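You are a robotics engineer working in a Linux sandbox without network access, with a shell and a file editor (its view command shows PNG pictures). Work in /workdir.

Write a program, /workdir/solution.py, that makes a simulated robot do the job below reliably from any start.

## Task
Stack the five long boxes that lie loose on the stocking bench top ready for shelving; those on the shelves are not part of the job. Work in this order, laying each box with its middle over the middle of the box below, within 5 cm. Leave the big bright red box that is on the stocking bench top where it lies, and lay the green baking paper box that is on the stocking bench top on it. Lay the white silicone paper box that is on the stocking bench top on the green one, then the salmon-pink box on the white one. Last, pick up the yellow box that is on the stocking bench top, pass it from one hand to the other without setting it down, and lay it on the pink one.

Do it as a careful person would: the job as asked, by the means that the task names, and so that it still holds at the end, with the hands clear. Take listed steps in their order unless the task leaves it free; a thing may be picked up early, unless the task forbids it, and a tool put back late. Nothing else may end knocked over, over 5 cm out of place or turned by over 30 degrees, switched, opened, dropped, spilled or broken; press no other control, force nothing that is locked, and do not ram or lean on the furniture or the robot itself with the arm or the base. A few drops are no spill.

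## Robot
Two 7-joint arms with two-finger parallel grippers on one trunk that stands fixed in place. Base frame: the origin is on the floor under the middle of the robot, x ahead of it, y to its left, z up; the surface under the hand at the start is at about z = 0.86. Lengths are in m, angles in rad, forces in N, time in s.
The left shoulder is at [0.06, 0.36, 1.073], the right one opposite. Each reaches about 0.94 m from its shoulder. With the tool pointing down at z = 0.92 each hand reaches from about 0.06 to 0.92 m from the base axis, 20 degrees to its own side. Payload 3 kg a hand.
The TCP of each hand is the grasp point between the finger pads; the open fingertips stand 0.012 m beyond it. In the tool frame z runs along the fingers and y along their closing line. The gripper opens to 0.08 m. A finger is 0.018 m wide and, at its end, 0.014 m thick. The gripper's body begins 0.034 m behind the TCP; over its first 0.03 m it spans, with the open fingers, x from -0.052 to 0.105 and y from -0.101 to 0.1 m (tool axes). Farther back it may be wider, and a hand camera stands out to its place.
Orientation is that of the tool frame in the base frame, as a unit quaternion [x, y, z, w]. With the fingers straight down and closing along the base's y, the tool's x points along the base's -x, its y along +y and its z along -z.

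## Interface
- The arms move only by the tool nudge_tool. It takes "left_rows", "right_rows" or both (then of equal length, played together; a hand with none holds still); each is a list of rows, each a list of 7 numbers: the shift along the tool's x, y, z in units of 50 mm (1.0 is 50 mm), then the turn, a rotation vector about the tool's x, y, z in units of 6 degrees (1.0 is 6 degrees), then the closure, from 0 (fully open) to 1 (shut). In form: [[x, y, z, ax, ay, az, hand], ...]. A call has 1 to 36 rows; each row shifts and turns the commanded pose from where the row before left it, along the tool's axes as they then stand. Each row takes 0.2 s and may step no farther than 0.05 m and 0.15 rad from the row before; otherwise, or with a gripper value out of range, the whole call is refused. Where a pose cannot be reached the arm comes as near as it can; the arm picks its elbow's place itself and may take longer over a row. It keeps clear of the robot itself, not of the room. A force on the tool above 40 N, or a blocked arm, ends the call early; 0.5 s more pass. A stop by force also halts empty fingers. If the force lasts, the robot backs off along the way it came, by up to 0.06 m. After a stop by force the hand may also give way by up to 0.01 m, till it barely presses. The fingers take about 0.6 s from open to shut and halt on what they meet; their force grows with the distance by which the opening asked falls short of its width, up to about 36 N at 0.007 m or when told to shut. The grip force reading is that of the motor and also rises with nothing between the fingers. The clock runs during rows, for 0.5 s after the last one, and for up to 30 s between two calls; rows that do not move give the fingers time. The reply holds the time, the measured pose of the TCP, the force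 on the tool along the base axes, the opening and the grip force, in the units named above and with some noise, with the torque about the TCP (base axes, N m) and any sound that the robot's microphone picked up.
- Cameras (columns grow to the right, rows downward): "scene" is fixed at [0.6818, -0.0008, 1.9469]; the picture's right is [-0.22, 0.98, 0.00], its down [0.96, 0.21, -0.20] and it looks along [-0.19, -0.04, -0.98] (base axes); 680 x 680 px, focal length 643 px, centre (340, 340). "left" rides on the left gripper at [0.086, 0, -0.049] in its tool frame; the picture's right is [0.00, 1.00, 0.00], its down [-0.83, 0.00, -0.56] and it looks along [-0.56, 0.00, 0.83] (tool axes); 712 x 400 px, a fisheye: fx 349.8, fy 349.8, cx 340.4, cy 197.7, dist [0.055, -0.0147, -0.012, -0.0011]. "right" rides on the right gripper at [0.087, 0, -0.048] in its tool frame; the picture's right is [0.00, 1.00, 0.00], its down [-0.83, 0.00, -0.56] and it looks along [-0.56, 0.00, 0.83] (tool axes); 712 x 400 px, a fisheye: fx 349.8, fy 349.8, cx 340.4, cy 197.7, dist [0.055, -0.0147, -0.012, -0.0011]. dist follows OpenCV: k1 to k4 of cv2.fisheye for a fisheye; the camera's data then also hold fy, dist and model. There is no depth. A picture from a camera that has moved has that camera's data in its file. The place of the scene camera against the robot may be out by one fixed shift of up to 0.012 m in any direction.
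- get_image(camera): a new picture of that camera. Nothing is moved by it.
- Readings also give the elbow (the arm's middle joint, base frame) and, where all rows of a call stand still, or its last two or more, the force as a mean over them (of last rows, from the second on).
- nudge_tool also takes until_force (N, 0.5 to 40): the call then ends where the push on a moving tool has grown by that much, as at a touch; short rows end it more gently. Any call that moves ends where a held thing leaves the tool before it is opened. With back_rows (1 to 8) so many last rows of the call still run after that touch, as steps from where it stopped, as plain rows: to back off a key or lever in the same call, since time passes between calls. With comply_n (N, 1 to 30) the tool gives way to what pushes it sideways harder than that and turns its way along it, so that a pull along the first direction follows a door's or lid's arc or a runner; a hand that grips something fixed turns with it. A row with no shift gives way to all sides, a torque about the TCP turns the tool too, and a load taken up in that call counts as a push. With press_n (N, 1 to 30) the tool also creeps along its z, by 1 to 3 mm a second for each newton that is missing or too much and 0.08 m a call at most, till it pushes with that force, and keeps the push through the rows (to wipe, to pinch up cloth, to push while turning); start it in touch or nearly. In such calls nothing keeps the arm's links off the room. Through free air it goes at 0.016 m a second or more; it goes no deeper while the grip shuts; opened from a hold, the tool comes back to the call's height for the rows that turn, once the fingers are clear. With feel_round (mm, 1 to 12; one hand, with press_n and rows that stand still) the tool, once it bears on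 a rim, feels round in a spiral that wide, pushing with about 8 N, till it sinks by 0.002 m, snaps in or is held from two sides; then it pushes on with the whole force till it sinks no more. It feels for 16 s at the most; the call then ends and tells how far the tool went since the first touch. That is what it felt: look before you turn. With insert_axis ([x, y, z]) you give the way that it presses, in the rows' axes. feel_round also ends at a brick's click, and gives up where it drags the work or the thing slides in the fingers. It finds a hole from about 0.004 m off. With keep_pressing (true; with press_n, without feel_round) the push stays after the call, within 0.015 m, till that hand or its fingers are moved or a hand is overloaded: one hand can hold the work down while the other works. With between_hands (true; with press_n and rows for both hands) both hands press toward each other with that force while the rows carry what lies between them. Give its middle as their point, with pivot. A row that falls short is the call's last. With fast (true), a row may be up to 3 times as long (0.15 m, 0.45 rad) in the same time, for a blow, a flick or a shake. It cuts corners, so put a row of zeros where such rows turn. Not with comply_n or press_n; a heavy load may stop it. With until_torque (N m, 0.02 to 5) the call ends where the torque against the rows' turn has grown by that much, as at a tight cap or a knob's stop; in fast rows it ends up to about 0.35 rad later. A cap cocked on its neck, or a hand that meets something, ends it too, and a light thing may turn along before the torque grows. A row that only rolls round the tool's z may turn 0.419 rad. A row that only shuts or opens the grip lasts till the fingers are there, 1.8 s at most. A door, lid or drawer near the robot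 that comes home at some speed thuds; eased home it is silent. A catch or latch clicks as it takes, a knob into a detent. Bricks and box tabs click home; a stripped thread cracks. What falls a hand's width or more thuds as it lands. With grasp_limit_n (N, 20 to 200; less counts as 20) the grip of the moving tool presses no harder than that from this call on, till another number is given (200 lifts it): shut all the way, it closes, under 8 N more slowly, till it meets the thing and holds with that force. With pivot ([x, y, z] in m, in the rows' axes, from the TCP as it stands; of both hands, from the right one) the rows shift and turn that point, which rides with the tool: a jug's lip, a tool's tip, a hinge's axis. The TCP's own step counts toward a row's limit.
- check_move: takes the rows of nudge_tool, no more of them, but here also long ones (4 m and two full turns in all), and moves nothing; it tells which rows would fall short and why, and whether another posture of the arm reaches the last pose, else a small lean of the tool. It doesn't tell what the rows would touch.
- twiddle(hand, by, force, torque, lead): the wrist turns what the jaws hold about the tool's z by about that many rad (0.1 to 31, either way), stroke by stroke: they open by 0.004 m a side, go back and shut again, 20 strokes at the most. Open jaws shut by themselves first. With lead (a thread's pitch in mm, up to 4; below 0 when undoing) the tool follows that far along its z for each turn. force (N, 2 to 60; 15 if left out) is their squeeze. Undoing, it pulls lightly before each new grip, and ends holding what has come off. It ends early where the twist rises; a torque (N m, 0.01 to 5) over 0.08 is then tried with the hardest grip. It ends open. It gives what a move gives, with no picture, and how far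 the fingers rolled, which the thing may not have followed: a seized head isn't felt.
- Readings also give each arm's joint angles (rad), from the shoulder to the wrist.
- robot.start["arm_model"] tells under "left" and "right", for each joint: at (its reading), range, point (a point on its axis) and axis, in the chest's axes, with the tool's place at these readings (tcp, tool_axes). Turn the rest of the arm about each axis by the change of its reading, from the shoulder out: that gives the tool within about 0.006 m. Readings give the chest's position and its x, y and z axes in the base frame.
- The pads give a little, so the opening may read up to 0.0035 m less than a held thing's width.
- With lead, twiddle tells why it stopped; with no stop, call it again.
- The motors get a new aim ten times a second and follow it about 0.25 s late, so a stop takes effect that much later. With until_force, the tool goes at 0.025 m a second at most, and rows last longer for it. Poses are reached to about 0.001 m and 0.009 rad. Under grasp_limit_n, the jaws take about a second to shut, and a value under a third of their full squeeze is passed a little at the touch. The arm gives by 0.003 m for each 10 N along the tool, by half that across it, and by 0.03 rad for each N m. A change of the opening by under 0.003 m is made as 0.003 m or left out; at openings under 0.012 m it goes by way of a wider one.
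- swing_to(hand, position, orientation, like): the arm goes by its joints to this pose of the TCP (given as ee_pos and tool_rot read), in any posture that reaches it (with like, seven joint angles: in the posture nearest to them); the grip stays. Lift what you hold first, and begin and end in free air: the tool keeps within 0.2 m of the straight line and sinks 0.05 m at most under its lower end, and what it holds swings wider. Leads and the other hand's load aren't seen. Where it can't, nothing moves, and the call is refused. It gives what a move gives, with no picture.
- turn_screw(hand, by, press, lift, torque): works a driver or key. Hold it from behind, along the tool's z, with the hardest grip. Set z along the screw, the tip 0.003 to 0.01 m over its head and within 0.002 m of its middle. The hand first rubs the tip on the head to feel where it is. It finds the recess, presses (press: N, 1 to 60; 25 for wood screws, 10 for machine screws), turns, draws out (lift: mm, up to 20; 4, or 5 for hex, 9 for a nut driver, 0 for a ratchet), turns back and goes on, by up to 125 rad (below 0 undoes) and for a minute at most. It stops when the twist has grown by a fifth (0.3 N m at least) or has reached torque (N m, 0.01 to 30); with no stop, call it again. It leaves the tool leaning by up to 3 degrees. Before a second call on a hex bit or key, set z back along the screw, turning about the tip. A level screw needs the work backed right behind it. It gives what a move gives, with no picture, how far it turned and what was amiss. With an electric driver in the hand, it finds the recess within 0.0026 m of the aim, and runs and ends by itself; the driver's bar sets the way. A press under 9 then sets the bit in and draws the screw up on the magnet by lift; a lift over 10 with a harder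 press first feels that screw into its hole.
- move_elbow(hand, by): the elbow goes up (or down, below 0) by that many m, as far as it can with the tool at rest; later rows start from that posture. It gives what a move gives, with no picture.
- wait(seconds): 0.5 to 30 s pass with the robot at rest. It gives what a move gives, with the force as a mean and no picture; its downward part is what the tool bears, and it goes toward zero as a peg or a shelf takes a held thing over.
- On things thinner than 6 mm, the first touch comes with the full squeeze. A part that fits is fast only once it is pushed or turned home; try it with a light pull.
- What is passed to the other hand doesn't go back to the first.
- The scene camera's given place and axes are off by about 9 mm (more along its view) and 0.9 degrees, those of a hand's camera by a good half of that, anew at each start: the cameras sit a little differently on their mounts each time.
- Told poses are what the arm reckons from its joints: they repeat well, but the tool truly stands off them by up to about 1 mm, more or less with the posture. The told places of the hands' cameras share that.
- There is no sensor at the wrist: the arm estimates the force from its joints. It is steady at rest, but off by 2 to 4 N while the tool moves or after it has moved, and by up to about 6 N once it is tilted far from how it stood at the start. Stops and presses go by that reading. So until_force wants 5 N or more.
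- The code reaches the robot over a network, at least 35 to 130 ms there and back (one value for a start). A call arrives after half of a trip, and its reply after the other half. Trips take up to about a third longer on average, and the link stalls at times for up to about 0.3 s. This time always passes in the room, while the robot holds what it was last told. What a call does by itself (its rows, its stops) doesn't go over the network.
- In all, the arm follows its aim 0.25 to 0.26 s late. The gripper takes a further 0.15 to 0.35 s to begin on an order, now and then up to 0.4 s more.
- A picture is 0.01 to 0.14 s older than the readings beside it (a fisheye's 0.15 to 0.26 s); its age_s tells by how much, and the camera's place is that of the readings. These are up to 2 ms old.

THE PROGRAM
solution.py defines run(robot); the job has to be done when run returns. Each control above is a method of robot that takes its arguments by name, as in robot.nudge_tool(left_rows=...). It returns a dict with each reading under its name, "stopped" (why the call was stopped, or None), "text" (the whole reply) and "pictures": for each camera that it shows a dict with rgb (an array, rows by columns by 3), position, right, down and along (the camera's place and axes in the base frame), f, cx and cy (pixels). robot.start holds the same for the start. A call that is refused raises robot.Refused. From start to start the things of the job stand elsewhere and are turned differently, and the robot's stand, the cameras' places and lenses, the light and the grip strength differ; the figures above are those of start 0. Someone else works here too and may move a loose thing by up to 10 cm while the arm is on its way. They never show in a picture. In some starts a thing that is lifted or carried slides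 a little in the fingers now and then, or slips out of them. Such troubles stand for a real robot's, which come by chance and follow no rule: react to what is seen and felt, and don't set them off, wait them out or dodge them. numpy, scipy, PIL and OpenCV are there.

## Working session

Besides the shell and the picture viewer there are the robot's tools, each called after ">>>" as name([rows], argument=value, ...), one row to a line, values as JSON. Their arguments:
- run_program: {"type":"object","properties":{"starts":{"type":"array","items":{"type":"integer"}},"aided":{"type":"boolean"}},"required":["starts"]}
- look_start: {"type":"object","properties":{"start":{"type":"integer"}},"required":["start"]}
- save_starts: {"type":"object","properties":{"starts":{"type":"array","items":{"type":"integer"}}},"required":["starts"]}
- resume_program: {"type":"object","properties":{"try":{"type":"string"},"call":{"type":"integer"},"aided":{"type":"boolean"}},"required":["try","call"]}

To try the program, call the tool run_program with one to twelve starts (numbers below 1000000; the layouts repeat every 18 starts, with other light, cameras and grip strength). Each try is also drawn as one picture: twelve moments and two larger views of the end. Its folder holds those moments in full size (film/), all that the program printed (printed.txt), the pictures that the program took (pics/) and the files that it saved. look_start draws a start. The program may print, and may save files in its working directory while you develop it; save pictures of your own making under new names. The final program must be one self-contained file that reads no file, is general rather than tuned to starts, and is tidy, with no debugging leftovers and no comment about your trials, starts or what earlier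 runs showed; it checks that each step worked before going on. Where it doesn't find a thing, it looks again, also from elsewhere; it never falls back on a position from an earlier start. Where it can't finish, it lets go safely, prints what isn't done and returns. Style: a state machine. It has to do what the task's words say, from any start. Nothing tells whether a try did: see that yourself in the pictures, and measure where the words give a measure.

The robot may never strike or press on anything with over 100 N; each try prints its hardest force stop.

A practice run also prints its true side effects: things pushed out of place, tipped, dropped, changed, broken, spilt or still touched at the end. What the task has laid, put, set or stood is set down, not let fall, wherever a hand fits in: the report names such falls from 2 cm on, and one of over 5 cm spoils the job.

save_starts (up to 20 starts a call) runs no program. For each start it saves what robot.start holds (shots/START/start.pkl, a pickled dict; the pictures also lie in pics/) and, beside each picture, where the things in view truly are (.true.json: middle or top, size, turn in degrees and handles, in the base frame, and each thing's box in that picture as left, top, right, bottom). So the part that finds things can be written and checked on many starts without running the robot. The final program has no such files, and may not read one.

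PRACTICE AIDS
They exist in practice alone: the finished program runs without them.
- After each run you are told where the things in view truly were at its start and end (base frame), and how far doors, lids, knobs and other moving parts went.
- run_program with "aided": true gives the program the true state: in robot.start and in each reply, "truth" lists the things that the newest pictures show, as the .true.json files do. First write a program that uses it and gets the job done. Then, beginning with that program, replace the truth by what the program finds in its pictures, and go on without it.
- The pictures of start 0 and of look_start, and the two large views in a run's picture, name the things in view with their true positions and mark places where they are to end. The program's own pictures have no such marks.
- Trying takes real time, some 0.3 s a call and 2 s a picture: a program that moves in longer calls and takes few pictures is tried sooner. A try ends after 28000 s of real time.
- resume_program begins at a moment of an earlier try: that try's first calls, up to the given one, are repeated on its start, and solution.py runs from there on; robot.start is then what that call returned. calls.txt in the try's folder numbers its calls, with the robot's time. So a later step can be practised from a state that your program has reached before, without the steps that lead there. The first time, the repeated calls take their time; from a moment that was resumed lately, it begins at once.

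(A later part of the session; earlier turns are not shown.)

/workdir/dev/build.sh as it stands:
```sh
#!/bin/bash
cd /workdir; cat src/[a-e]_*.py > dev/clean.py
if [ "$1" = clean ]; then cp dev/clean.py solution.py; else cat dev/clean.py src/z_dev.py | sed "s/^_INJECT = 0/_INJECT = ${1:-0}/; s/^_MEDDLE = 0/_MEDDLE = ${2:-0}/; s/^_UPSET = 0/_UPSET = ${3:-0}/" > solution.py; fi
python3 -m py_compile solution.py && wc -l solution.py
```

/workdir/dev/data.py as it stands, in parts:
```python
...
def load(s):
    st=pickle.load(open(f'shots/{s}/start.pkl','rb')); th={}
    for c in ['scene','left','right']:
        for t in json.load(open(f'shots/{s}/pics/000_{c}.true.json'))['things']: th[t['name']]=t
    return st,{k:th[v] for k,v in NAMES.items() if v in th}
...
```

View /workdir/runs/086_start830025/film.png

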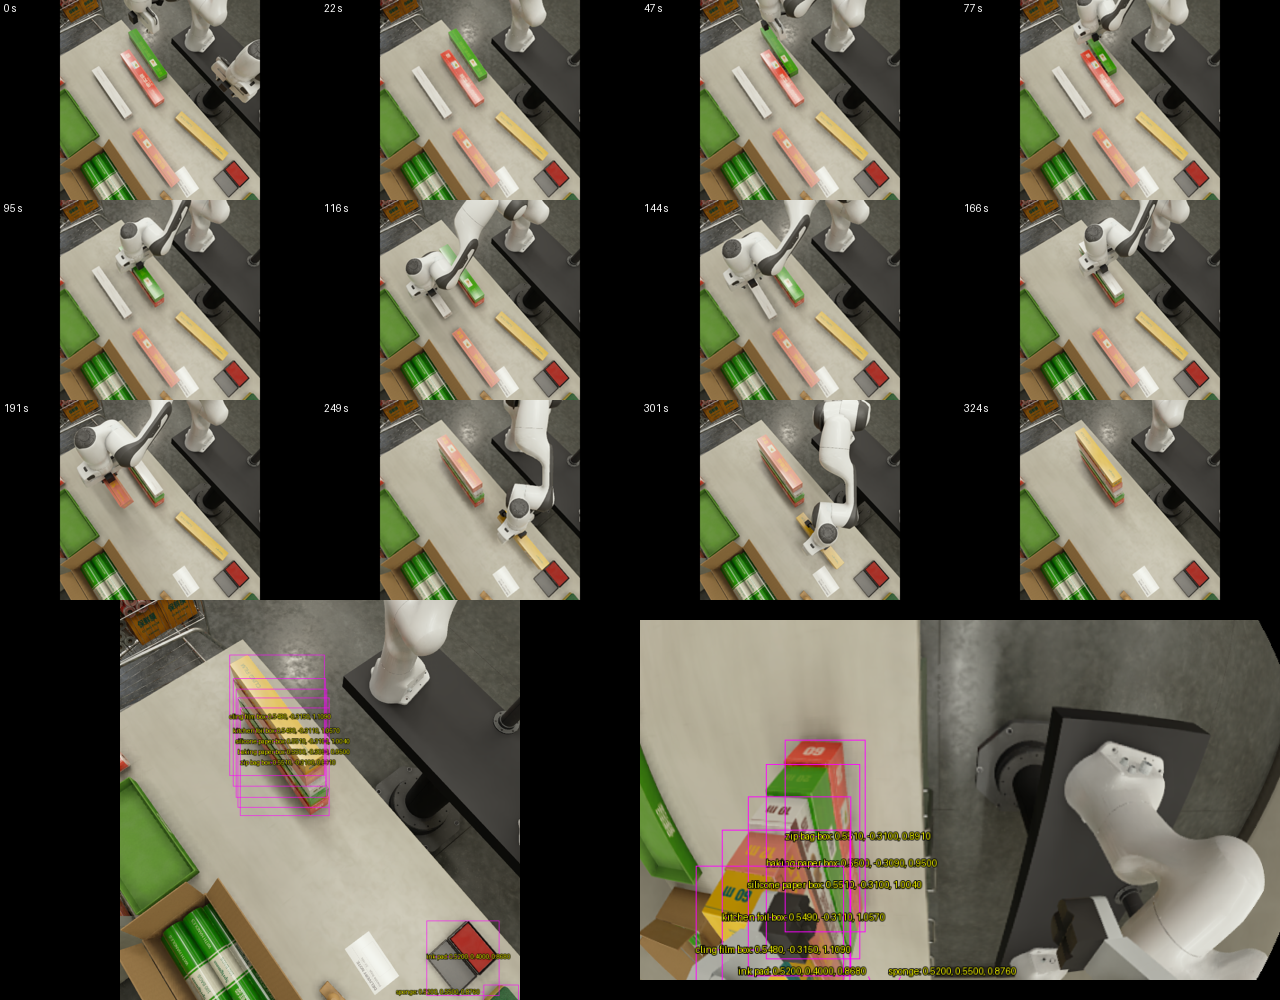

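```bash
cd /workdir && ls runs/086_start830025 runs/086_start830025/film; sed -n 1,40p runs/086_start830025/calls.txt; ls runs/086_start830025/pics | head -20; cat dev/probe_pull2.py; grep -n "class Press" -A32 src/d_plan.py; grep -l "would not be drawn" runs/*/printed.txt; grep -c "^pull" runs/*/log.txt 2>/dev/null | grep -v ":0" | wc -l
```

```text
runs/086_start830025:
calls.txt
film
film.png
pics
printed.txt
solution.py

runs/086_start830025/film:
00_0s.png
01_22s.png
02_47s.png
03_77s.png
04_95s.png
05_116s.png
06_144s.png
07_166s.png
08_191s.png
09_249s.png
10_301s.png
11_324s.png
1 3.6 s nudge_tool
2 7.5 s nudge_tool
3 7.5 s get_image
4 10.4 s get_image
5 10.6 s get_image
6 15.5 s nudge_tool
7 15.6 s get_image
8 18.2 s nudge_tool
9 18.3 s get_image
10 21.6 s nudge_tool
11 21.6 s get_image
12 24.6 s nudge_tool
13 29.5 s nudge_tool
14 29.6 s get_image
15 32.6 s nudge_tool
16 34.9 s nudge_tool
17 38.1 s nudge_tool
18 39.1 s nudge_tool
19 40.9 s nudge_tool
20 42.5 s nudge_tool
21 42.6 s get_image
22 46.9 s nudge_tool
23 47.0 s get_image
24 50.7 s nudge_tool
25 52.6 s nudge_tool
26 54.3 s nudge_tool
27 55.3 s nudge_tool
28 57.1 s nudge_tool
29 61.4 s nudge_tool
30 61.5 s get_image
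31 66.0 s nudge_tool
32 66.2 s get_image
33 70.2 s nudge_tool
34 74.9 s nudge_tool
35 75.0 s get_image
36 77.3 s nudge_tool
37 77.4 s get_image
38 80.6 s nudge_tool
39 82.8 s nudge_tool
40 84.6 s nudge_tool
000_left.json
000_left.png
000_right.json
000_right.png
000_scene.json
000_scene.png
004_scene.json
004_scene.png
005_right.json
005_right.png
006_left.json
006_left.png
009_right.json
009_right.png
011_right.json
011_right.png
014_right.json
014_right.png
018_right.json
018_right.png

def run(robot):
    arms = Arms(robot); hand='right'
    res={}; stops=[]
    nudge=arms._nudge
    def counted(*a,**k):
        s=nudge(*a,**k)
        if s and 'passed its limit' in s: stops.append('T' if 'until_force' in k else 'P')
        return s
    arms._nudge=counted
    def box():
        arms.readings=robot.wait(seconds=0.5)
        t=[t for t in arms.readings['truth'] if t['name']=='cling film box'][0]
        return Box.flat('yellow',t['centre'],t['yaw']*DEG)
    arms.move(hand,[arms.tool(hand).moved(0.03*UP)],0.03)
    for tilt,opening in [(0,0.08),(8,0.08),(15,0.08),(0,0.03),(8,0.03)]*2:
        arms.set_opening(hand,opening)
        for i in range(8):
            b=box(); b=b if b.axes[1,0]>0 else b.reversed()
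            tool=Press(1,0,tilt*DEG).tool(b)
            arms.follow(hand,[tool.moved(0.015*UP)],0.03); stops.clear()
            arms.touch_down(hand,tool)
            shift=b.axes[:,1]*(0.015 if b.centre[0]>0.435 else -0.015)
            arms.follow(hand,[arms.aims[hand].moved(shift)],0.006,press_n=8)
            res.setdefault((tilt,opening),[]).append(''.join(stops) or '.')
            arms.follow(hand,[arms.tool(hand).moved(0.015*UP)],0.03) and arms.follow(hand,[arms.tool(hand).moved(0.015*UP)],0.03)
    for k,v in res.items(): print(k,' '.join(v))
42:class Press:
43-    """How a hand sets its fingertips on a box's top, one behind the other, to draw it over the bench."""
44-    way: int            # on which side of the box the hand's camera lies
45-    offset: float       # of the fingers from the box's middle
46-    tilt: float         # of the wrist towards the camera
47-    opening: float = FULL_OPENING
48-
49-    def tool(self, box):
50-        axes = turn(self.way * 90 * DEG * UP) @ DOWN @ turn([0, -self.tilt, 0])
51-        fingertip = np.array([0.009, 0, 0.012])
52-        return box @ Frame(np.array([self.offset, 0, box.half[2]]) - axes @ fingertip, axes)
53-
54-    @property
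55-    def cost(self):
56-        return 20 * abs(self.offset) + 2 * self.tilt
57-
58-
59-def grips(name, giving=False):
60-    """The ways to take a box, the most secure first."""
61-    openings = (FULL_OPENING, SIZES[name][1] + 0.012)
62-    if giving:
63-        ways = product((1, -1), [GIVER_OFFSET], [PASS_DEPTH], openings, [PASS_TILT])
64-    else:
65-        offsets, depths = (0, -0.02, 0.02, -0.03, 0.03, -0.038, 0.038), (0.023, 0.019, 0.015)
66-        ways = [*product((1, -1), offsets, depths, openings),
67-                *product((1, -1), offsets, [0.018], openings, (-8 * DEG, 8 * DEG)),
68-                *product((1, -1), offsets[:3], depths, openings, [0], np.array([-5, 5, -11, 11]) * DEG)]
69-    return sorted((Grip(*way) for way in ways), key=lambda grip: grip.cost)
70-
71-
72-def taker_grip(giver_grip):
73-    return Grip(-giver_grip.way, TAKER_OFFSET, PASS_DEPTH, FULL_OPENING, PASS_TILT)
74-
runs/027_start31/printed.txt
runs/029_start81/printed.txt
runs/047_start308/printed.txt
runs/050_start77779/printed.txt
runs/065_start2007/printed.txt
runs/086_start830025/printed.txt
33
```

```bash
cd /workdir && ls runs/086_start830025/pics | grep png | head -16; python3 - <<'E'
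from PIL import Image, ImageDraw
import glob,json
fs=[f for f in sorted(glob.glob('runs/086_start830025/pics/*_right.png'))][2:8]
W=Image.new('RGB',(712*2,400*3))
for i,f in enumerate(fs):
    im=Image.open(f).convert('RGB'); j=json.load(open(f[:-3]+'json')); ImageDraw.Draw(im).text((5,5),f.split('/')[-1]+str([round(x,3) for x in j['position']]),fill='yellow'); W.paste(im,(712*(i%2),400*(i//2)))
W.resize((1140,960)).save('dev/a.png')
E
```

```text
000_left.png
000_right.png
000_scene.png
004_scene.png
005_right.png
006_left.png
009_right.png
011_right.png
014_right.png
018_right.png
027_right.png
030_right.png
039_scene.png
041_left.png
045_right.png
048_right.png
```

View /workdir/dev/a.png

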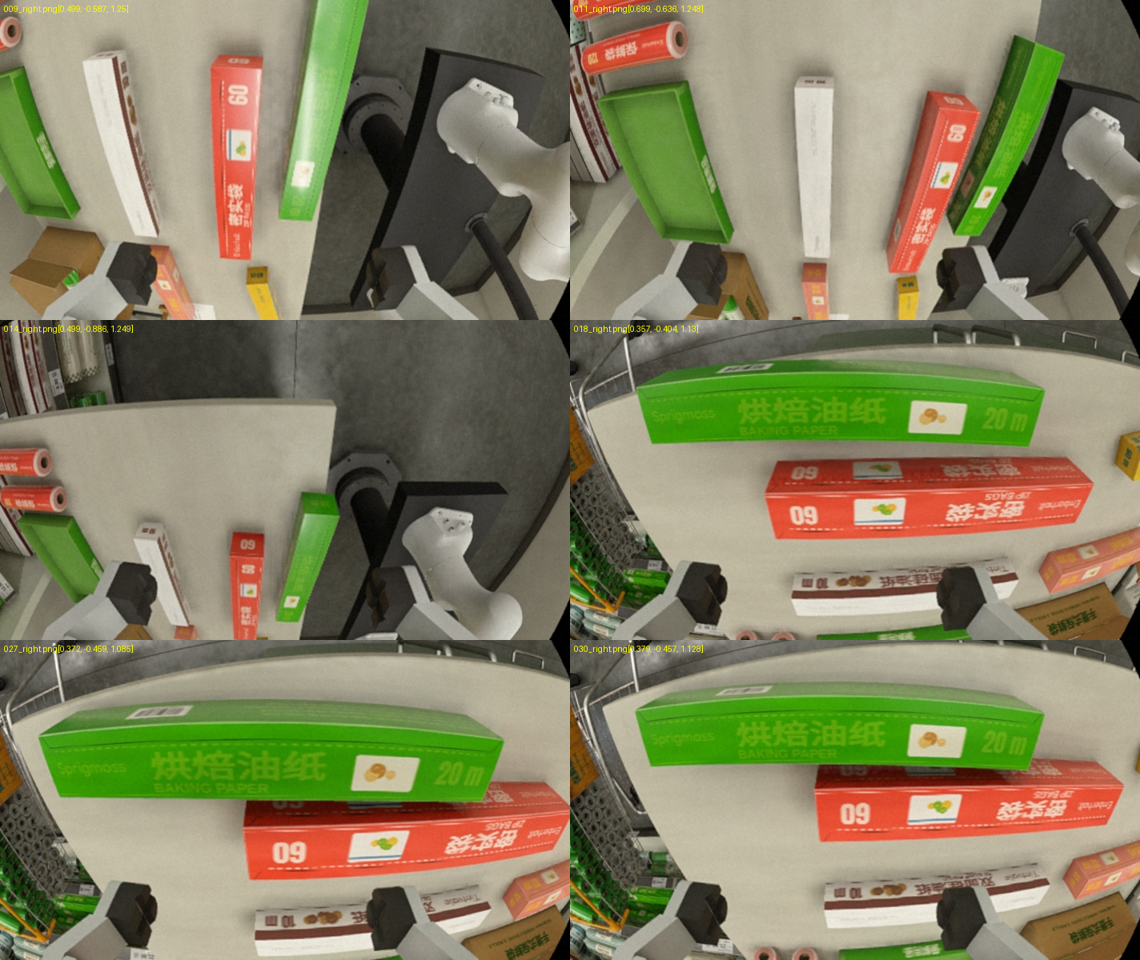

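```bash
cd /workdir && for d in runs/*/; do n=${d##*start}; n=${n%/}; if [ $((n%18)) = 9 ] && [ -f $d/log.txt ]; then echo "== $d"; grep -m3 "^plan\|^survey" $d/log.txt | cut -c1-230; fi; done 2>/dev/null | tail -24; sed -n 75,330p src/d_plan.py
```

```text
plan      t8 call5 cpu0.1 green right stack c1.5 grip[-1.0, 0.0, 0.019, 0.08, 0.0, 0.0] goal [ 0.552 -0.308  0.951] 86 meet None
survey    t37 call19 cpu2.6 r(0.550,-0.309,0.891,86,0.0)e[0,1,0,-0.4,t0] g(0.479,-0.399,0.889,84,0.0)e[1,-1,0,-0.1,t0] y(0.506,0.147,0.885,-82,0.0)e[-3,2,0,0.4,t0] p(0.757,0.083,0.887,90,0.0)e[3,-2,-1,-0.1,t0] w(0.738,-0.340,0.885
== runs/030_start207/
survey    t8 call5 cpu6.0 r(0.553,-0.308,0.891,86,0.0) g(0.435,-0.412,0.889,84,0.0) y(0.506,0.149,0.885,-82,0.0) p(0.758,0.084,0.887,-90,0.0) w(0.738,-0.340,0.885,88,0.0) cam {'scene': [2.9, -1.1, 8.6, 0.2, 0.9, -0.3], 'right': [5
plan      t8 call5 cpu0.1 green right stack c1.5 grip[-1.0, 0.0, 0.019, 0.08, 0.0, 0.0] goal [ 0.553 -0.308  0.951] 86 meet None
plan      t47 call26 cpu0.0 white right stack c0.4 grip[-1.0, 0.0, 0.023, 0.08, 0.0, 0.0] goal [ 0.554 -0.308  1.005] 86 meet None
== runs/032_start261/
survey    t7 call5 cpu5.0 r(0.553,-0.310,0.891,86,0.0) g(0.435,-0.414,0.889,84,0.0) y(0.506,0.148,0.885,-82,0.0) p(0.758,0.083,0.887,-90,0.0) w(0.739,-0.342,0.885,88,0.0) cam {'scene': [-6.2, 7.2, -2.5, -0.9, 1.0, -0.7], 'right': 
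plan      t7 call5 cpu0.1 green right stack c1.5 grip[-1.0, 0.0, 0.019, 0.08, 0.0, 0.0] goal [ 0.553 -0.31   0.951] 86 meet None
plan      t43 call26 cpu0.0 white right stack c0.4 grip[-1.0, 0.0, 0.023, 0.08, 0.0, 0.0] goal [ 0.553 -0.309  1.005] 86 meet None
== runs/037_start315/
survey    t8 call5 cpu6.6 r(0.552,-0.310,0.891,86,0.0) g(0.434,-0.414,0.889,84,0.0) y(0.504,0.146,0.885,-81,0.0) p(0.756,0.082,0.887,-90,0.0) w(0.737,-0.341,0.885,88,0.0) cam {'scene': [4.5, 1.7, 3.4, 1.1, -0.2, -0.3], 'right': [-
plan      t8 call5 cpu0.1 green right stack c1.5 grip[-1.0, 0.0, 0.019, 0.08, 0.0, 0.0] goal [ 0.552 -0.31   0.951] 86 meet None
plan      t47 call26 cpu0.0 white right stack c0.4 grip[-1.0, 0.0, 0.023, 0.08, 0.0, 0.0] goal [ 0.551 -0.309  1.005] 86 meet None
== runs/065_start2007/
survey    t7 call5 cpu4.4 r(0.552,-0.309,0.891,86,0.0)e[1,-1,0,-0.1,t0] g(0.435,-0.413,0.889,84,0.0)e[1,-1,0,-0.3,t0] y(0.505,0.148,0.885,-82,0.0)e[-4,2,0,0.5,t0] p(0.758,0.083,0.887,-90,0.0)e[-3,3,-1,-0.1,t0] w(0.739,-0.341,0.885
plan      t7 call5 cpu0.1 green right stack c1.5 grip[-1.0, 0.0, 0.019, 0.08, 0.0, 0.0] goal [ 0.552 -0.309  0.951] 86 meet None
survey    t35 call19 cpu1.9 r(0.551,-0.309,0.891,86,0.0)e[1,-0,0,0.0,t0] g(0.621,-0.370,0.889,86,0.0)e[1,-1,0,-0.1,t90] y(0.505,0.148,0.885,-82,0.0)e[-4,2,0,0.4,t0] p(0.758,0.083,0.887,-90,0.0)e[-3,3,-1,-0.1,t0] w(0.738,-0.341,0.8
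== runs/066_start2007/
== runs/067_start2007/
== runs/068_start2007/
survey    t35 call3 cpu4.6 r(0.547,-0.315,0.891,86,0.0)e[-5,3,0,0.2,t0] g(0.616,-0.376,0.889,86,0.0)e[-5,3,0,-0.1,t90] y(0.501,0.139,0.885,-81,0.0)e[4,-4,0,0.6,t0] p(0.752,0.076,0.887,-90,0.0)e[4,-3,-1,-0.1,t0] w(0.734,-0.347,0.88
plan      t35 call3 cpu2.6 green right pull c3.4 press-1,0,0 by [ 0.02 -0.    0.  ]
plan      t58 call12 cpu2.3 green right pull c3.0 press-1,0,0 by [0.01 0.02 0.  ]

@dataclass
class Errand:
    """One box to be taken somewhere."""
    name: str
    hand: str
    grip: object  # a Grip, or a Press
    goal: Box
    cost: float
    stacking: bool = False
    rolling: bool = False
    meeting: Box = None  # where it is passed to the other hand, if it is


def cheapest(errands):
    return min((errand for errand in errands if errand.cost < np.inf), key=lambda errand: errand.cost, default=None)


def stack_of(boxes):
    """The boxes that lie as they should, from the bottom up."""
    stack = [boxes["red"]]
    for name in ORDER[1:]:
        if name not in boxes or not stack[-1].bears_squarely(boxes[name]):
            break
        stack.append(boxes[name])
    return stack


def stages(boxes, name):
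    """How the other boxes lie now, and after each one is stacked, till it is this box's turn."""
    future, stack = dict(boxes), stack_of(boxes)
    layouts = [apart_from(future, name)]
    for index in range(len(stack), ORDER.index(name)):
        future[ORDER[index]] = future[ORDER[index - 1]].carrying(ORDER[index])
        layouts.append(apart_from(future, name))
    return layouts


def without(boxes, *names):
    return {name: box for name, box in boxes.items() if name not in names}


def apart_from(boxes, *names):
    return list(without(boxes, *names).values())


def overhead(hand, tool, boxes, back=0.0):
    """An upright pose well above the tool's and clear of the boxes, for a look from close by."""
    pose = upright_tool(tool.centre + SIGHT_HEIGHT * UP, tool.yaw).shifted([back, 0, 0, 0, 0, 0])
    while clearance(hand_points(hand, within_reach(hand, pose), FULL_OPENING), boxes) < 0.025:
        pose = pose.moved(0.02 * UP)
    return within_reach(hand, pose)


def roll_stroke(tool, box):
    """The way of the loosened fingers, as they push a box that stands on its edge over and leave it."""
    return [tool.moved(ahead * box.axes[:, 1] + rise * UP) for ahead, rise in ((0.024, 0.007), (0.05, 0.03))]


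def swept_parts(hand, tool, held):
    """Points of the hand, and of the box in it if there is one.

    The long end of a box that is held off its middle may droop, unless the hand's camera is
    tilted down onto the short end.
    """
    parts = [hand_points(hand, tool, FULL_OPENING)]
    if held:
        points = held.underside()
        may_tip = abs(held.centre[0]) > 0.025 and abs(held.axes[2, 0]) < 0.2
        droop = 0.12 * may_tip * np.maximum(0.0, points[:, :1] * np.sign(held.centre[0]))
        parts.append(tool.world(points) - droop * UP)
    return parts


class Planner:
    """Chooses the next errand, and the ways that the hands go."""

    def __init__(self, bench):
        self.bench = bench
        self.failed = []   # poses of the tool that did not work out
        self.taker = None  # the hand to which the last box has been passed

    def hands_for(self, box):
        """A box that has been passed stays with its taker."""
        return [self.taker] if self.taker and box.name == ORDER[-1] else list(HANDS)

    def pose_cost(self, hand, tool, opening, obstacles, gap_needed=0.005):
        spare = min(reach_left(hand, tool), reach_left(hand, tool.moved(0.03 * UP)))
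        if spare < 0.008 or abs(wrist_twist(hand, tool)[1]) > 140 * DEG:
            return np.inf
        points = hand_points(hand, tool, opening)
        gap = min(clearance(points, obstacles), self.bench.off_carton(points) + 0.003) - gap_needed
        if gap < 0:
            return np.inf
        low = points[points[:, 2] < CLUTTER_TOP]
        return (2 * ramp(gap, 0.012, 0) + ramp(spare, 0.035, 0.008) + 0.15 * self.bench.cluttered(low).sum()
                + 0.3 * abs(wrap(tool.yaw - HANDS[hand] * 90 * DEG)) + 12 * max(0.0, 8 * DEG - wrist_bend(hand, tool))
                + 2 * sum(tool.near(failed, 0.012, 4 * DEG) for failed in self.failed))

    def grip_cost(self, hand, grip, box, obstacles):
        return grip.cost + self.pose_cost(hand, grip.tool(box), grip.opening, obstacles)

    def take_cost(self, box, obstacles, hands=None, limit=np.inf):
        """The cost of the best grip on the box; infinite if there is none under the limit."""
        best = limit
        for grip, hand in product(grips(box.name), hands or self.hands_for(box)):
            if grip.cost >= best:
                break
            best = min(best, self.grip_cost(hand, grip, box, obstacles))
        return best if best < limit and not any(box.bears(other) for other in obstacles) else np.inf

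    def best_end(self, hand, grip, start, goal, obstacles):
        """Which way round the hand lays the box at the goal, and at what cost."""
        yaw = pose_numbers(hand, grip.tool(start))[3]
        options = []
        for end in (goal, goal.reversed()):
            tool = grip.shut().tool(end)
            swing = abs(pose_numbers(hand, tool)[3] - yaw)
            options.append((self.pose_cost(hand, tool, grip.opening, obstacles) + 0.4 * swing, end))
        return min(options, key=lambda option: option[0])

    def carry(self, box, goal, obstacles, hands):
        """The best errand that takes the box to the goal in one hand, or None."""
        best, best_cost = None, np.inf
        for hand in hands:
            if min(reach_left(hand, upright_tool(end.centre, 0)) for end in (box, goal)) < -0.08:
                continue
            for grip in grips(box.name):
                if grip.cost >= best_cost:
                    break
                cost = self.grip_cost(hand, grip, box, obstacles)
                if cost < best_cost:
                    end_cost, end = self.best_end(hand, grip, box, goal, obstacles)
                    if cost + end_cost < best_cost:
                        best_cost = cost + end_cost
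                        best = Errand(box.name, hand, grip, end, best_cost)
        return best

    def meeting_place(self, box, goal, obstacles):
        """A place low over the bare bench where both hands can hold the box, lying along y."""
        grip = Grip(1, GIVER_OFFSET, PASS_DEPTH, FULL_OPENING, PASS_TILT)
        options = []
        for xy in grid(np.arange(0.38, 0.68, 0.03), np.arange(-0.2, 0.36, 0.04)):
            place = Box.flat(box.name, xy, 90 * DEG, PASS_FOOT)
            cost = (np.linalg.norm(xy - box.centre[:2]) + np.linalg.norm(xy - goal.centre[:2]) + abs(xy[1])
                    + 2 * ramp(self.bench.inland(place.centre), 0.12, 0.02)
                    + ramp(self.bench.room(place.underside()).min(), 0.03, 0)
                    + 2 * ramp(min(other.beside(place.underside()).min() for other in obstacles), 0.10, 0))
            options.append((cost, place))
        for _, place in sorted(options, key=lambda option: option[0]):
            right = taker_grip(grip).tool(place)
            tools = (("left", grip.tool(place)), ("right", right), ("right", right.moved([0, -0.08, 0.1])))
            if clearance(place.underside(), obstacles) > 0.03 and all(
                    self.pose_cost(hand, tool, FULL_OPENING, obstacles, 0.025) < np.inf for hand, tool in tools):
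                return place
        return None

    def hand_over(self, box, goal, obstacles):
        """The best errand that takes the box to the goal through both hands, or None."""
        place = self.meeting_place(box, goal, obstacles)
        errands = []
        for hand, grip in product(HANDS, grips(box.name, giving=True) if place else ()):
            meeting = place if grip.way == HANDS[hand] else place.reversed()
            cost = self.grip_cost(hand, grip, box, obstacles)
            swing = pose_numbers(hand, grip.tool(box))[3] - pose_numbers(hand, grip.tool(meeting))[3]
            end_cost, end = self.best_end(other_hand(hand), taker_grip(grip), meeting, goal, obstacles)
            errands.append(Errand(box.name, hand, grip, end, cost + 0.4 * abs(swing) + end_cost, meeting=meeting))
        return cheapest(errands)

    def stacking(self, box, goal, obstacles):
        """The best errand that lays the box on the stack, or None."""
        if box.name == ORDER[-1] and not self.taker:
            errand = self.hand_over(box, goal, obstacles)
        else:
            errand = self.carry(box, goal, obstacles, self.hands_for(box))
        return errand and replace(errand, stacking=True)

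    def free_spots(self, box, obstacles, stack):
        """Places on the bare bench for the box, clear of the stack at its full height; the best first."""
        tower = Box.flat("red", stack.centre, stack.yaw, BENCH_Z + 0.25)
        places = grid(np.arange(0.36, 0.88, 0.02), np.arange(-0.7, 0.5, 0.02), [BENCH_Z])
        spots = []
        for yaw in np.arange(0, 180, 15) * DEG:
            shape = Box.flat(box.name, (0, 0), yaw)
            feet = places[:, None] + shape.underside() * [1, 1, 0]
            jaws = places[:, None] + grid([-0.03, 0.03], np.linspace(-0.1, 0.1, 5), [0]) @ shape.axes.T
            room = self.bench.room(feet).min(1)
            gap = np.min([other.beside(feet).min(1) for other in obstacles], axis=0)
            head_room = tower.beside(jaws).min(1)
            costs = (np.linalg.norm(places[:, :2] - box.centre[:2], axis=1)
                     + 0.5 * np.linalg.norm(places[:, :2] - stack.centre[:2], axis=1)
                     + 0.15 * abs(wrap(yaw - box.yaw, np.pi)) + 0.1 * abs(wrap(yaw - stack.yaw, np.pi))
                     + 0.15 * (ramp(room, 0.05, 0.015) + ramp(gap, 0.08, 0.035) + ramp(head_room, 0.05, 0.015)
                               + ramp(self.bench.inland(places), 0.12, 0.04)))
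            good = (room > 0.015) & (gap > 0.035) & (head_room > 0.015)
            spots += [(cost, place, yaw) for cost, place in zip(costs[good], places[good])]
        spots.sort(key=lambda spot: spot[0])
        return (Box.flat(box.name, place, yaw) for _, place, yaw in spots)

    def set_aside(self, box, boxes, keep_clear=()):
        """An errand that lays the box where it is in no one's way and can be stacked from, or None."""
        obstacles = apart_from(boxes, box.name)
        pile = [boxes["red"]]
        for name in ORDER[1:ORDER.index(box.name) + 1]:
            pile.append(pile[-1].carrying(name))
        goal = pile.pop()
        movers = [hand for hand in self.hands_for(box) if self.take_cost(box, obstacles, [hand]) < np.inf]
        pickers = [hand for hand in self.hands_for(box) if self.take_cost(goal, pile, [hand]) < np.inf]
        if box.name == ORDER[-1] and not self.taker:
            pickers = [other_hand(hand) for hand in pickers]
        spots = self.free_spots(box, [*obstacles, *keep_clear], boxes["red"]) if movers and pickers else ()
        for limit, spot in product((1.0, 2.5), spots):
            if (self.take_cost(spot, obstacles, movers, limit) < limit
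                    and self.take_cost(spot, obstacles + pile, pickers, limit) < limit):
                errand = self.carry(box, spot, obstacles, movers)
                if errand:
                    return errand
        return None

    def can_roll(self, hand, grip, place, obstacles):
        """Whether the hand has room to roll the box from this place, without the arm folding up."""
        leaning = grip.tool(place.tipped(ROLL_LEAN))
        for tool in (*roll_stroke(leaning, place), leaning, grip.tool(place)):
            points = np.vstack([hand_points(hand, tool, FULL_OPENING), flank_points(tool)])
            if (reach_left(hand, tool) > 0.44 or self.bench.cluttered(points[points[:, 2] < CLUTTER_TOP]).any()
                    or self.bench.off_carton(points) < 0.02 or clearance(points, obstacles) < 0.01
                    or self.pose_cost(hand, tool, FULL_OPENING, obstacles, 0.01) > 2):
                return False
        return True

    def turn_over(self, box, boxes):
        """An errand that rolls the box by a quarter turn towards its y axis, on the bare bench; or None."""
        obstacles = apart_from(boxes, box.name)
        takes = []
        for hand, way in product(self.hands_for(box), (1, -1)):
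            shallow = (grip for grip in grips(box.name) if grip.way == way and grip.depth < 0.02 and not grip.tilt)
            takes.append(cheapest(Errand(box.name, hand, grip, box, self.grip_cost(hand, grip, box, obstacles))
                                  for grip in shallow))
        takes = sorted(filter(None, takes), key=lambda take: take.cost)
        for spot in self.free_spots(box, obstacles, boxes["red"]) if takes else ():
            for place in (spot.rolled(-1), spot.reversed().rolled(-1)):
                if self.bench.room(place.underside()).min() > 0.005 and clearance(place.underside(), obstacles) > 0.012:
                    for take in takes:
                        if (self.can_roll(take.hand, take.grip.shut(), place, obstacles)
                                and self.take_cost(spot, obstacles, limit=3.0) < np.inf):
                            return replace(take, goal=place, rolling=True)
        return None

    def make_room(self, box, boxes):
        """An errand that moves a loose box aside so that this one can be turned over, or None."""
        for other in apart_from(boxes, *ORDER[:ORDER.index(box.name) + 1]):
            roll = self.turn_over(box, without(boxes, other.name))
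            errand = roll and self.set_aside(other, boxes, [roll.goal.rolled(quarters) for quarters in range(4)])
            if errand and self.turn_over(box, {**boxes, other.name: errand.goal}):
                return errand
        return None
```

```bash
cd /workdir && dev/build.sh 0 0 0; sed -n 330,460p src/d_plan.py
```

```text
2074 solution.py
        return None

    def pull_clear(self, box, boxes):
        """An errand that draws a box which lies too close to another to where it can be taken, or None."""
        obstacles = apart_from(boxes, box.name)
        if box.foot > BENCH_Z + 0.008 or box.slope > 3 * DEG or any(box.bears(other) for other in obstacles):
            return None
        presses = [Press(*way) for way in product((1, -1), (0, -0.05, 0.05), np.array([0, 15, 21, 28, 36]) * DEG)]
        starts = [(self.grip_cost(hand, press, box, obstacles), hand, press)
                  for hand, press in product(self.hands_for(box), presses)]
        starts = sorted((start for start in starts if start[0] < np.inf), key=lambda start: start[0])[:8]

        def gaps(place):
            return np.array([other.beside(place.underside()).min() for other in obstacles])

        errands, least_gaps = [], np.minimum(gaps(box) - 0.002, 0.01)
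        least_room = min(self.bench.room(box.underside()).min() - 0.001, 0.008)
        farthest = 0.04 if self.bench.may_lie_on_paper(box) else 0.2  # a sheet under it would be dragged along
        for heading in np.arange(0, 360, 30) * DEG:
            movers = starts
            for distance in np.arange(0.02, farthest + 0.01, 0.02):
                goal = box.shifted([distance * np.cos(heading), distance * np.sin(heading), 0, 0, 0, 0])
                movers = [(cost, hand, press) for cost, hand, press in movers
                          if self.pose_cost(hand, press.tool(goal), press.opening, obstacles) < np.inf]
                if (not movers or (gaps(goal) < least_gaps).any() or self.bench.inland(goal.centre) < 0.045
                        or self.bench.room(goal.underside()).min() < least_room):
                    break
                cost, hand, press = movers[0]
                errands.append(Errand(box.name, hand, press, goal,
                                      cost + 15 * distance + self.take_cost(goal, obstacles, limit=3.0)))
        return cheapest(errands)

    def free_up(self, box, boxes):
        """An errand after which the box is easier to take, or None."""
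        if self.take_cost(box, apart_from(boxes, box.name)) < AWKWARD + 1:
            return self.set_aside(box, boxes) or self.pull_clear(box, boxes)
        return self.pull_clear(box, boxes) or self.set_aside(box, boxes)

    def next_errand(self, boxes):
        """The next box onto the stack; or first, whatever has to be moved for that. None if stuck."""
        stack = stack_of(boxes)
        box = boxes[ORDER[len(stack)]]
        obstacles = apart_from(boxes, box.name)
        loose = [other for other in obstacles if other not in stack]
        on_top = [other for other in loose if any(below.bears(other) for below in (box, *stack))]
        if on_top:
            return self.set_aside(max(on_top, key=lambda other: other.top), boxes)
        for other in loose:
            costs = [self.take_cost(other, layout) for layout in stages(boxes, other.name)]
            if costs[-1] >= max(AWKWARD, costs[0] + 1) and costs[0] <= min(costs):
                errand = self.free_up(other, boxes)
                if errand:
                    return errand
        errand = self.take_cost(box, obstacles) > AWKWARD + 1 and self.pull_clear(box, boxes)
        errand = errand or self.stacking(box, stack[-1].carrying(box.name), obstacles) or self.free_up(box, boxes)
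        if errand:
            return errand
        for other in loose + stack[1:][-1:]:
            freeing = self.free_up(box, without(boxes, other.name))
            errand = freeing and (self.set_aside(other, boxes, [freeing.goal]) or self.pull_clear(other, boxes))
            if errand:
                return errand
        return None

    def side_view(self, box, side, obstacles):
        """A hand and its pose for a clear look at the box's top and at one long side; None if there is none."""
        face = box.world(grid([-0.6, 0, 0.6], [side], [-0.5]) * box.half)
        stands = []
        for hand, swing, rise in product(HANDS, (0, -30 * DEG, 30 * DEG), (0, 0.04)):
            tool = upright_tool(box.centre + rise * UP, box.yaw + side * 90 * DEG + swing)
            pose = overhead(hand, tool, [box, *obstacles], 0.06)
            eye = pose.world(HAND_CAMERA)
            along, aside, up = box.local(eye)
            if (abs(along) < 0.09 and 0.4 < side * aside / up < 1 and abs(wrist_twist(hand, pose)[1]) < 140 * DEG
                    and self.bench.off_carton(hand_points(hand, pose, FULL_OPENING)) > 0.015
                    and not any(other.hides(eye, face, 0.004).any() for other in obstacles)):
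                stands.append((abs(swing) + 5 * up - reach_left(hand, pose), hand, pose))
        return min(stands, key=lambda stand: stand[0])[1:] if stands else None

    def risk(self, hand, tool, obstacles, held):
        """The cost of a metre's travel here: by the carton, or where a held box had better not fall."""
        parts = swept_parts(hand, tool, held)
        cost = sum(80 * ramp(self.bench.off_carton(part), 0.035, -0.035) ** 2 for part in parts)
        if held:
            gap = min((box.beside(parts[1]).min() for box in obstacles), default=1.0)
            cost += ramp(gap, 0.06, 0.0) + 10 * ramp(self.bench.inland(tool.world(held.centre)), 0.06, 0.0)
        return cost

    def route(self, hand, start, goal, obstacles, held=None):
        """Poses from start to goal: straight as seen from above, or bent where that is safer."""
        ends = np.array([pose_numbers(hand, start), pose_numbers(hand, goal)])
        length = np.linalg.norm(ends[1, :2] - ends[0, :2]) + 0.2 * abs(ends[1, 3] - ends[0, 3])
        marks = np.linspace(0, length, int(length / 0.012) + 2)
        best, best_cost = None, np.inf
        for bend in (0.0, 0.06, -0.06, 0.12, 0.18):
            if abs(bend) >= best_cost:
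                break
            numbers = np.linspace(*ends, len(marks))
            numbers[:, 0] -= np.sign(bend) * np.minimum(abs(bend), np.minimum(marks, length - marks))
            strides = np.maximum(np.linalg.norm(np.gradient(numbers[:, :2], axis=0), axis=1), marks[1])
            poses = self.lifted(hand, numbers, marks, obstacles, held)
            cost = abs(bend) + strides @ [self.risk(hand, pose, obstacles, held) for pose in poses]
            if cost < best_cost:
                best, best_cost = poses, cost
        return best + [goal]

    def lifted(self, hand, numbers, marks, obstacles, held):
        """The poses along a way, as high as it takes. A held box goes no higher than that."""
        if held is not None:
            numbers[:, 2] = BENCH_Z
        gap = 0.03 if held is not None else 0.04
        for _ in range(2):
            needed = []
            for pose in (within_reach(hand, numbers_pose(row)) for row in numbers):
                points = np.vstack(swept_parts(hand, pose, held))
                lifts = [0.0, CARRY_FOOT - points[:, 2].min(), *(CLUTTER_TOP - points[self.bench.cluttered(points), 2])]
                for box in obstacles:
                    lifts.extend(LAY_HEIGHT - box.above(points[box.beside(points) < gap]))
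                needed.append(pose.centre[2] + max(lifts))
            numbers[:, 2] = np.max(needed - 3 * np.abs(marks[:, None] - marks), axis=1)
        return [within_reach(hand, numbers_pose(row)) for row in numbers]

    def side_step(self, hand, held, start, goal, obstacles):
        """A pose beside the stack, in which the scene camera sees both the stack and the held box.

        Should the box slip out there, it had best fall where it can be taken again.
        """
        options = []
        for side in (-0.16, -0.145, -0.13, 0.13, 0.145, 0.16):
            place = goal.shifted([0, side, 0, 0, 0, 0]).moved(LAY_HEIGHT * UP)
            tool = place @ held.inverse()
```

>>> run_program(starts=[830025], aided=true)

```text
start 830025: the program ran to its end; ended at 288 s after 98 calls; force stops 2, the hardest at 40 N; side effects: none; picture: runs/087_start830025/film.png
truly, at the start (base frame, m): baking paper box middle [0.434, -0.414, 0.889], turned 84.0 degrees; zip bag box middle [0.551, -0.31, 0.891], turned -94.0 degrees; silicone paper box middle [0.736, -0.342, 0.885], turned -92.0 degrees; kitchen foil box middle [0.755, 0.08, 0.888], turned -90.0 degrees; cling film box middle [0.504, 0.144, 0.885], turned -82.0 degrees
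truly, at the end (base frame, m): baking paper box middle [0.55, -0.31, 0.951], turned 86.0 degrees; zip bag box middle [0.551, -0.31, 0.891], turned -94.0 degrees; silicone paper box middle [0.617, -0.314, 0.885], turned -96.0 degrees; kitchen foil box middle [0.755, 0.08, 0.888], turned -90.0 degrees; cling film box middle [0.504, 0.144, 0.885], turned -82.0 degrees; sponge middle [0.52, 0.55, 0.876]; ink pad middle [0.52, 0.4, 0.868], turned -90.0 degrees
truly, parts that move: front carton flap turns from 0 (shut) to 150 (open) degrees: 128 at the start, 128 to 128 on the way, 128 at the end; left carton flap turns from 0 (shut) to 150 (open) degrees: 108 at the start, 108 to 108 on the way, 108 at the end; clear key slides from 0 (shut) to 4 (open) mm: -0 at the start, -0 to -0 on the way, -0 at the end; right carton flap turns from 0 (shut) to 150 (open) degrees: 112 at the start, 112 to 112 on the way, 112 at the end; back carton flap turns from 0 (shut) to 150 (open) degrees: 102 at the start, 102 to 102 on the way, 102 at the end
[53s] Setback in pull: the green box would not be drawn aside: stopped in row 7 (right hand): the force on the tool passed its limit at 
[119s] Setback in lay: the right hand did not get there: stopped in row 9 (right hand): the held thing left the tool; the commanded pose 
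[126s] Setback in plan: there is no way to take the white box
[126s] Setback in plan: there is no way to take the white box
[126s] Setback in plan: there is no way to take the white box
[126s] Setback in plan: there is no way to take the white box
[126s] Setback in plan: there is no way to take the white box
[126s] Setback in plan: there is no way to take the white box
[126s] Setback in plan: there is no way to take the white box
[126s] Setback in plan: there is no way to take the white box
[126s] Setback in plan: there is no way to take the white box
[126s] Setback in plan: there is no way to take the white box
[126s] Setback in plan: there is no way to take the white box
[126s] Setback in plan: there is no way to take the white box
[126s] Setback in plan: there is no way to take the white box
[126s] Setback in plan: there is no way to take the white box
[126s] Setback in plan: there is no way to take the white box
[126s] Setback in plan: there is no way to take the white box
[126s] Setback in plan: there is no way to take the white box
[126s] Setback in plan: there is no way to take the white box
[126s] Setback in plan: there is no way to take the white box
[126s] Setback in plan: there is no way to take the white box
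[126s] Setback in plan: there is no way to take the white box
[126s] Setback in plan: there is no way to take the white box
[126s] Setback in plan: there is no way to take the white box
[126s] Setback in plan: there is no way to take the white box
[126s] Setback in plan: there is no way to take the white box
[126s] Setback in plan: there is no way to take the white box
[126s] Setback in plan: there is no way to take the white box
[126s] Setback in plan: there is no way to take the white box
[126s] Not done. Not seen to be stacked: white, pink, yellow
```

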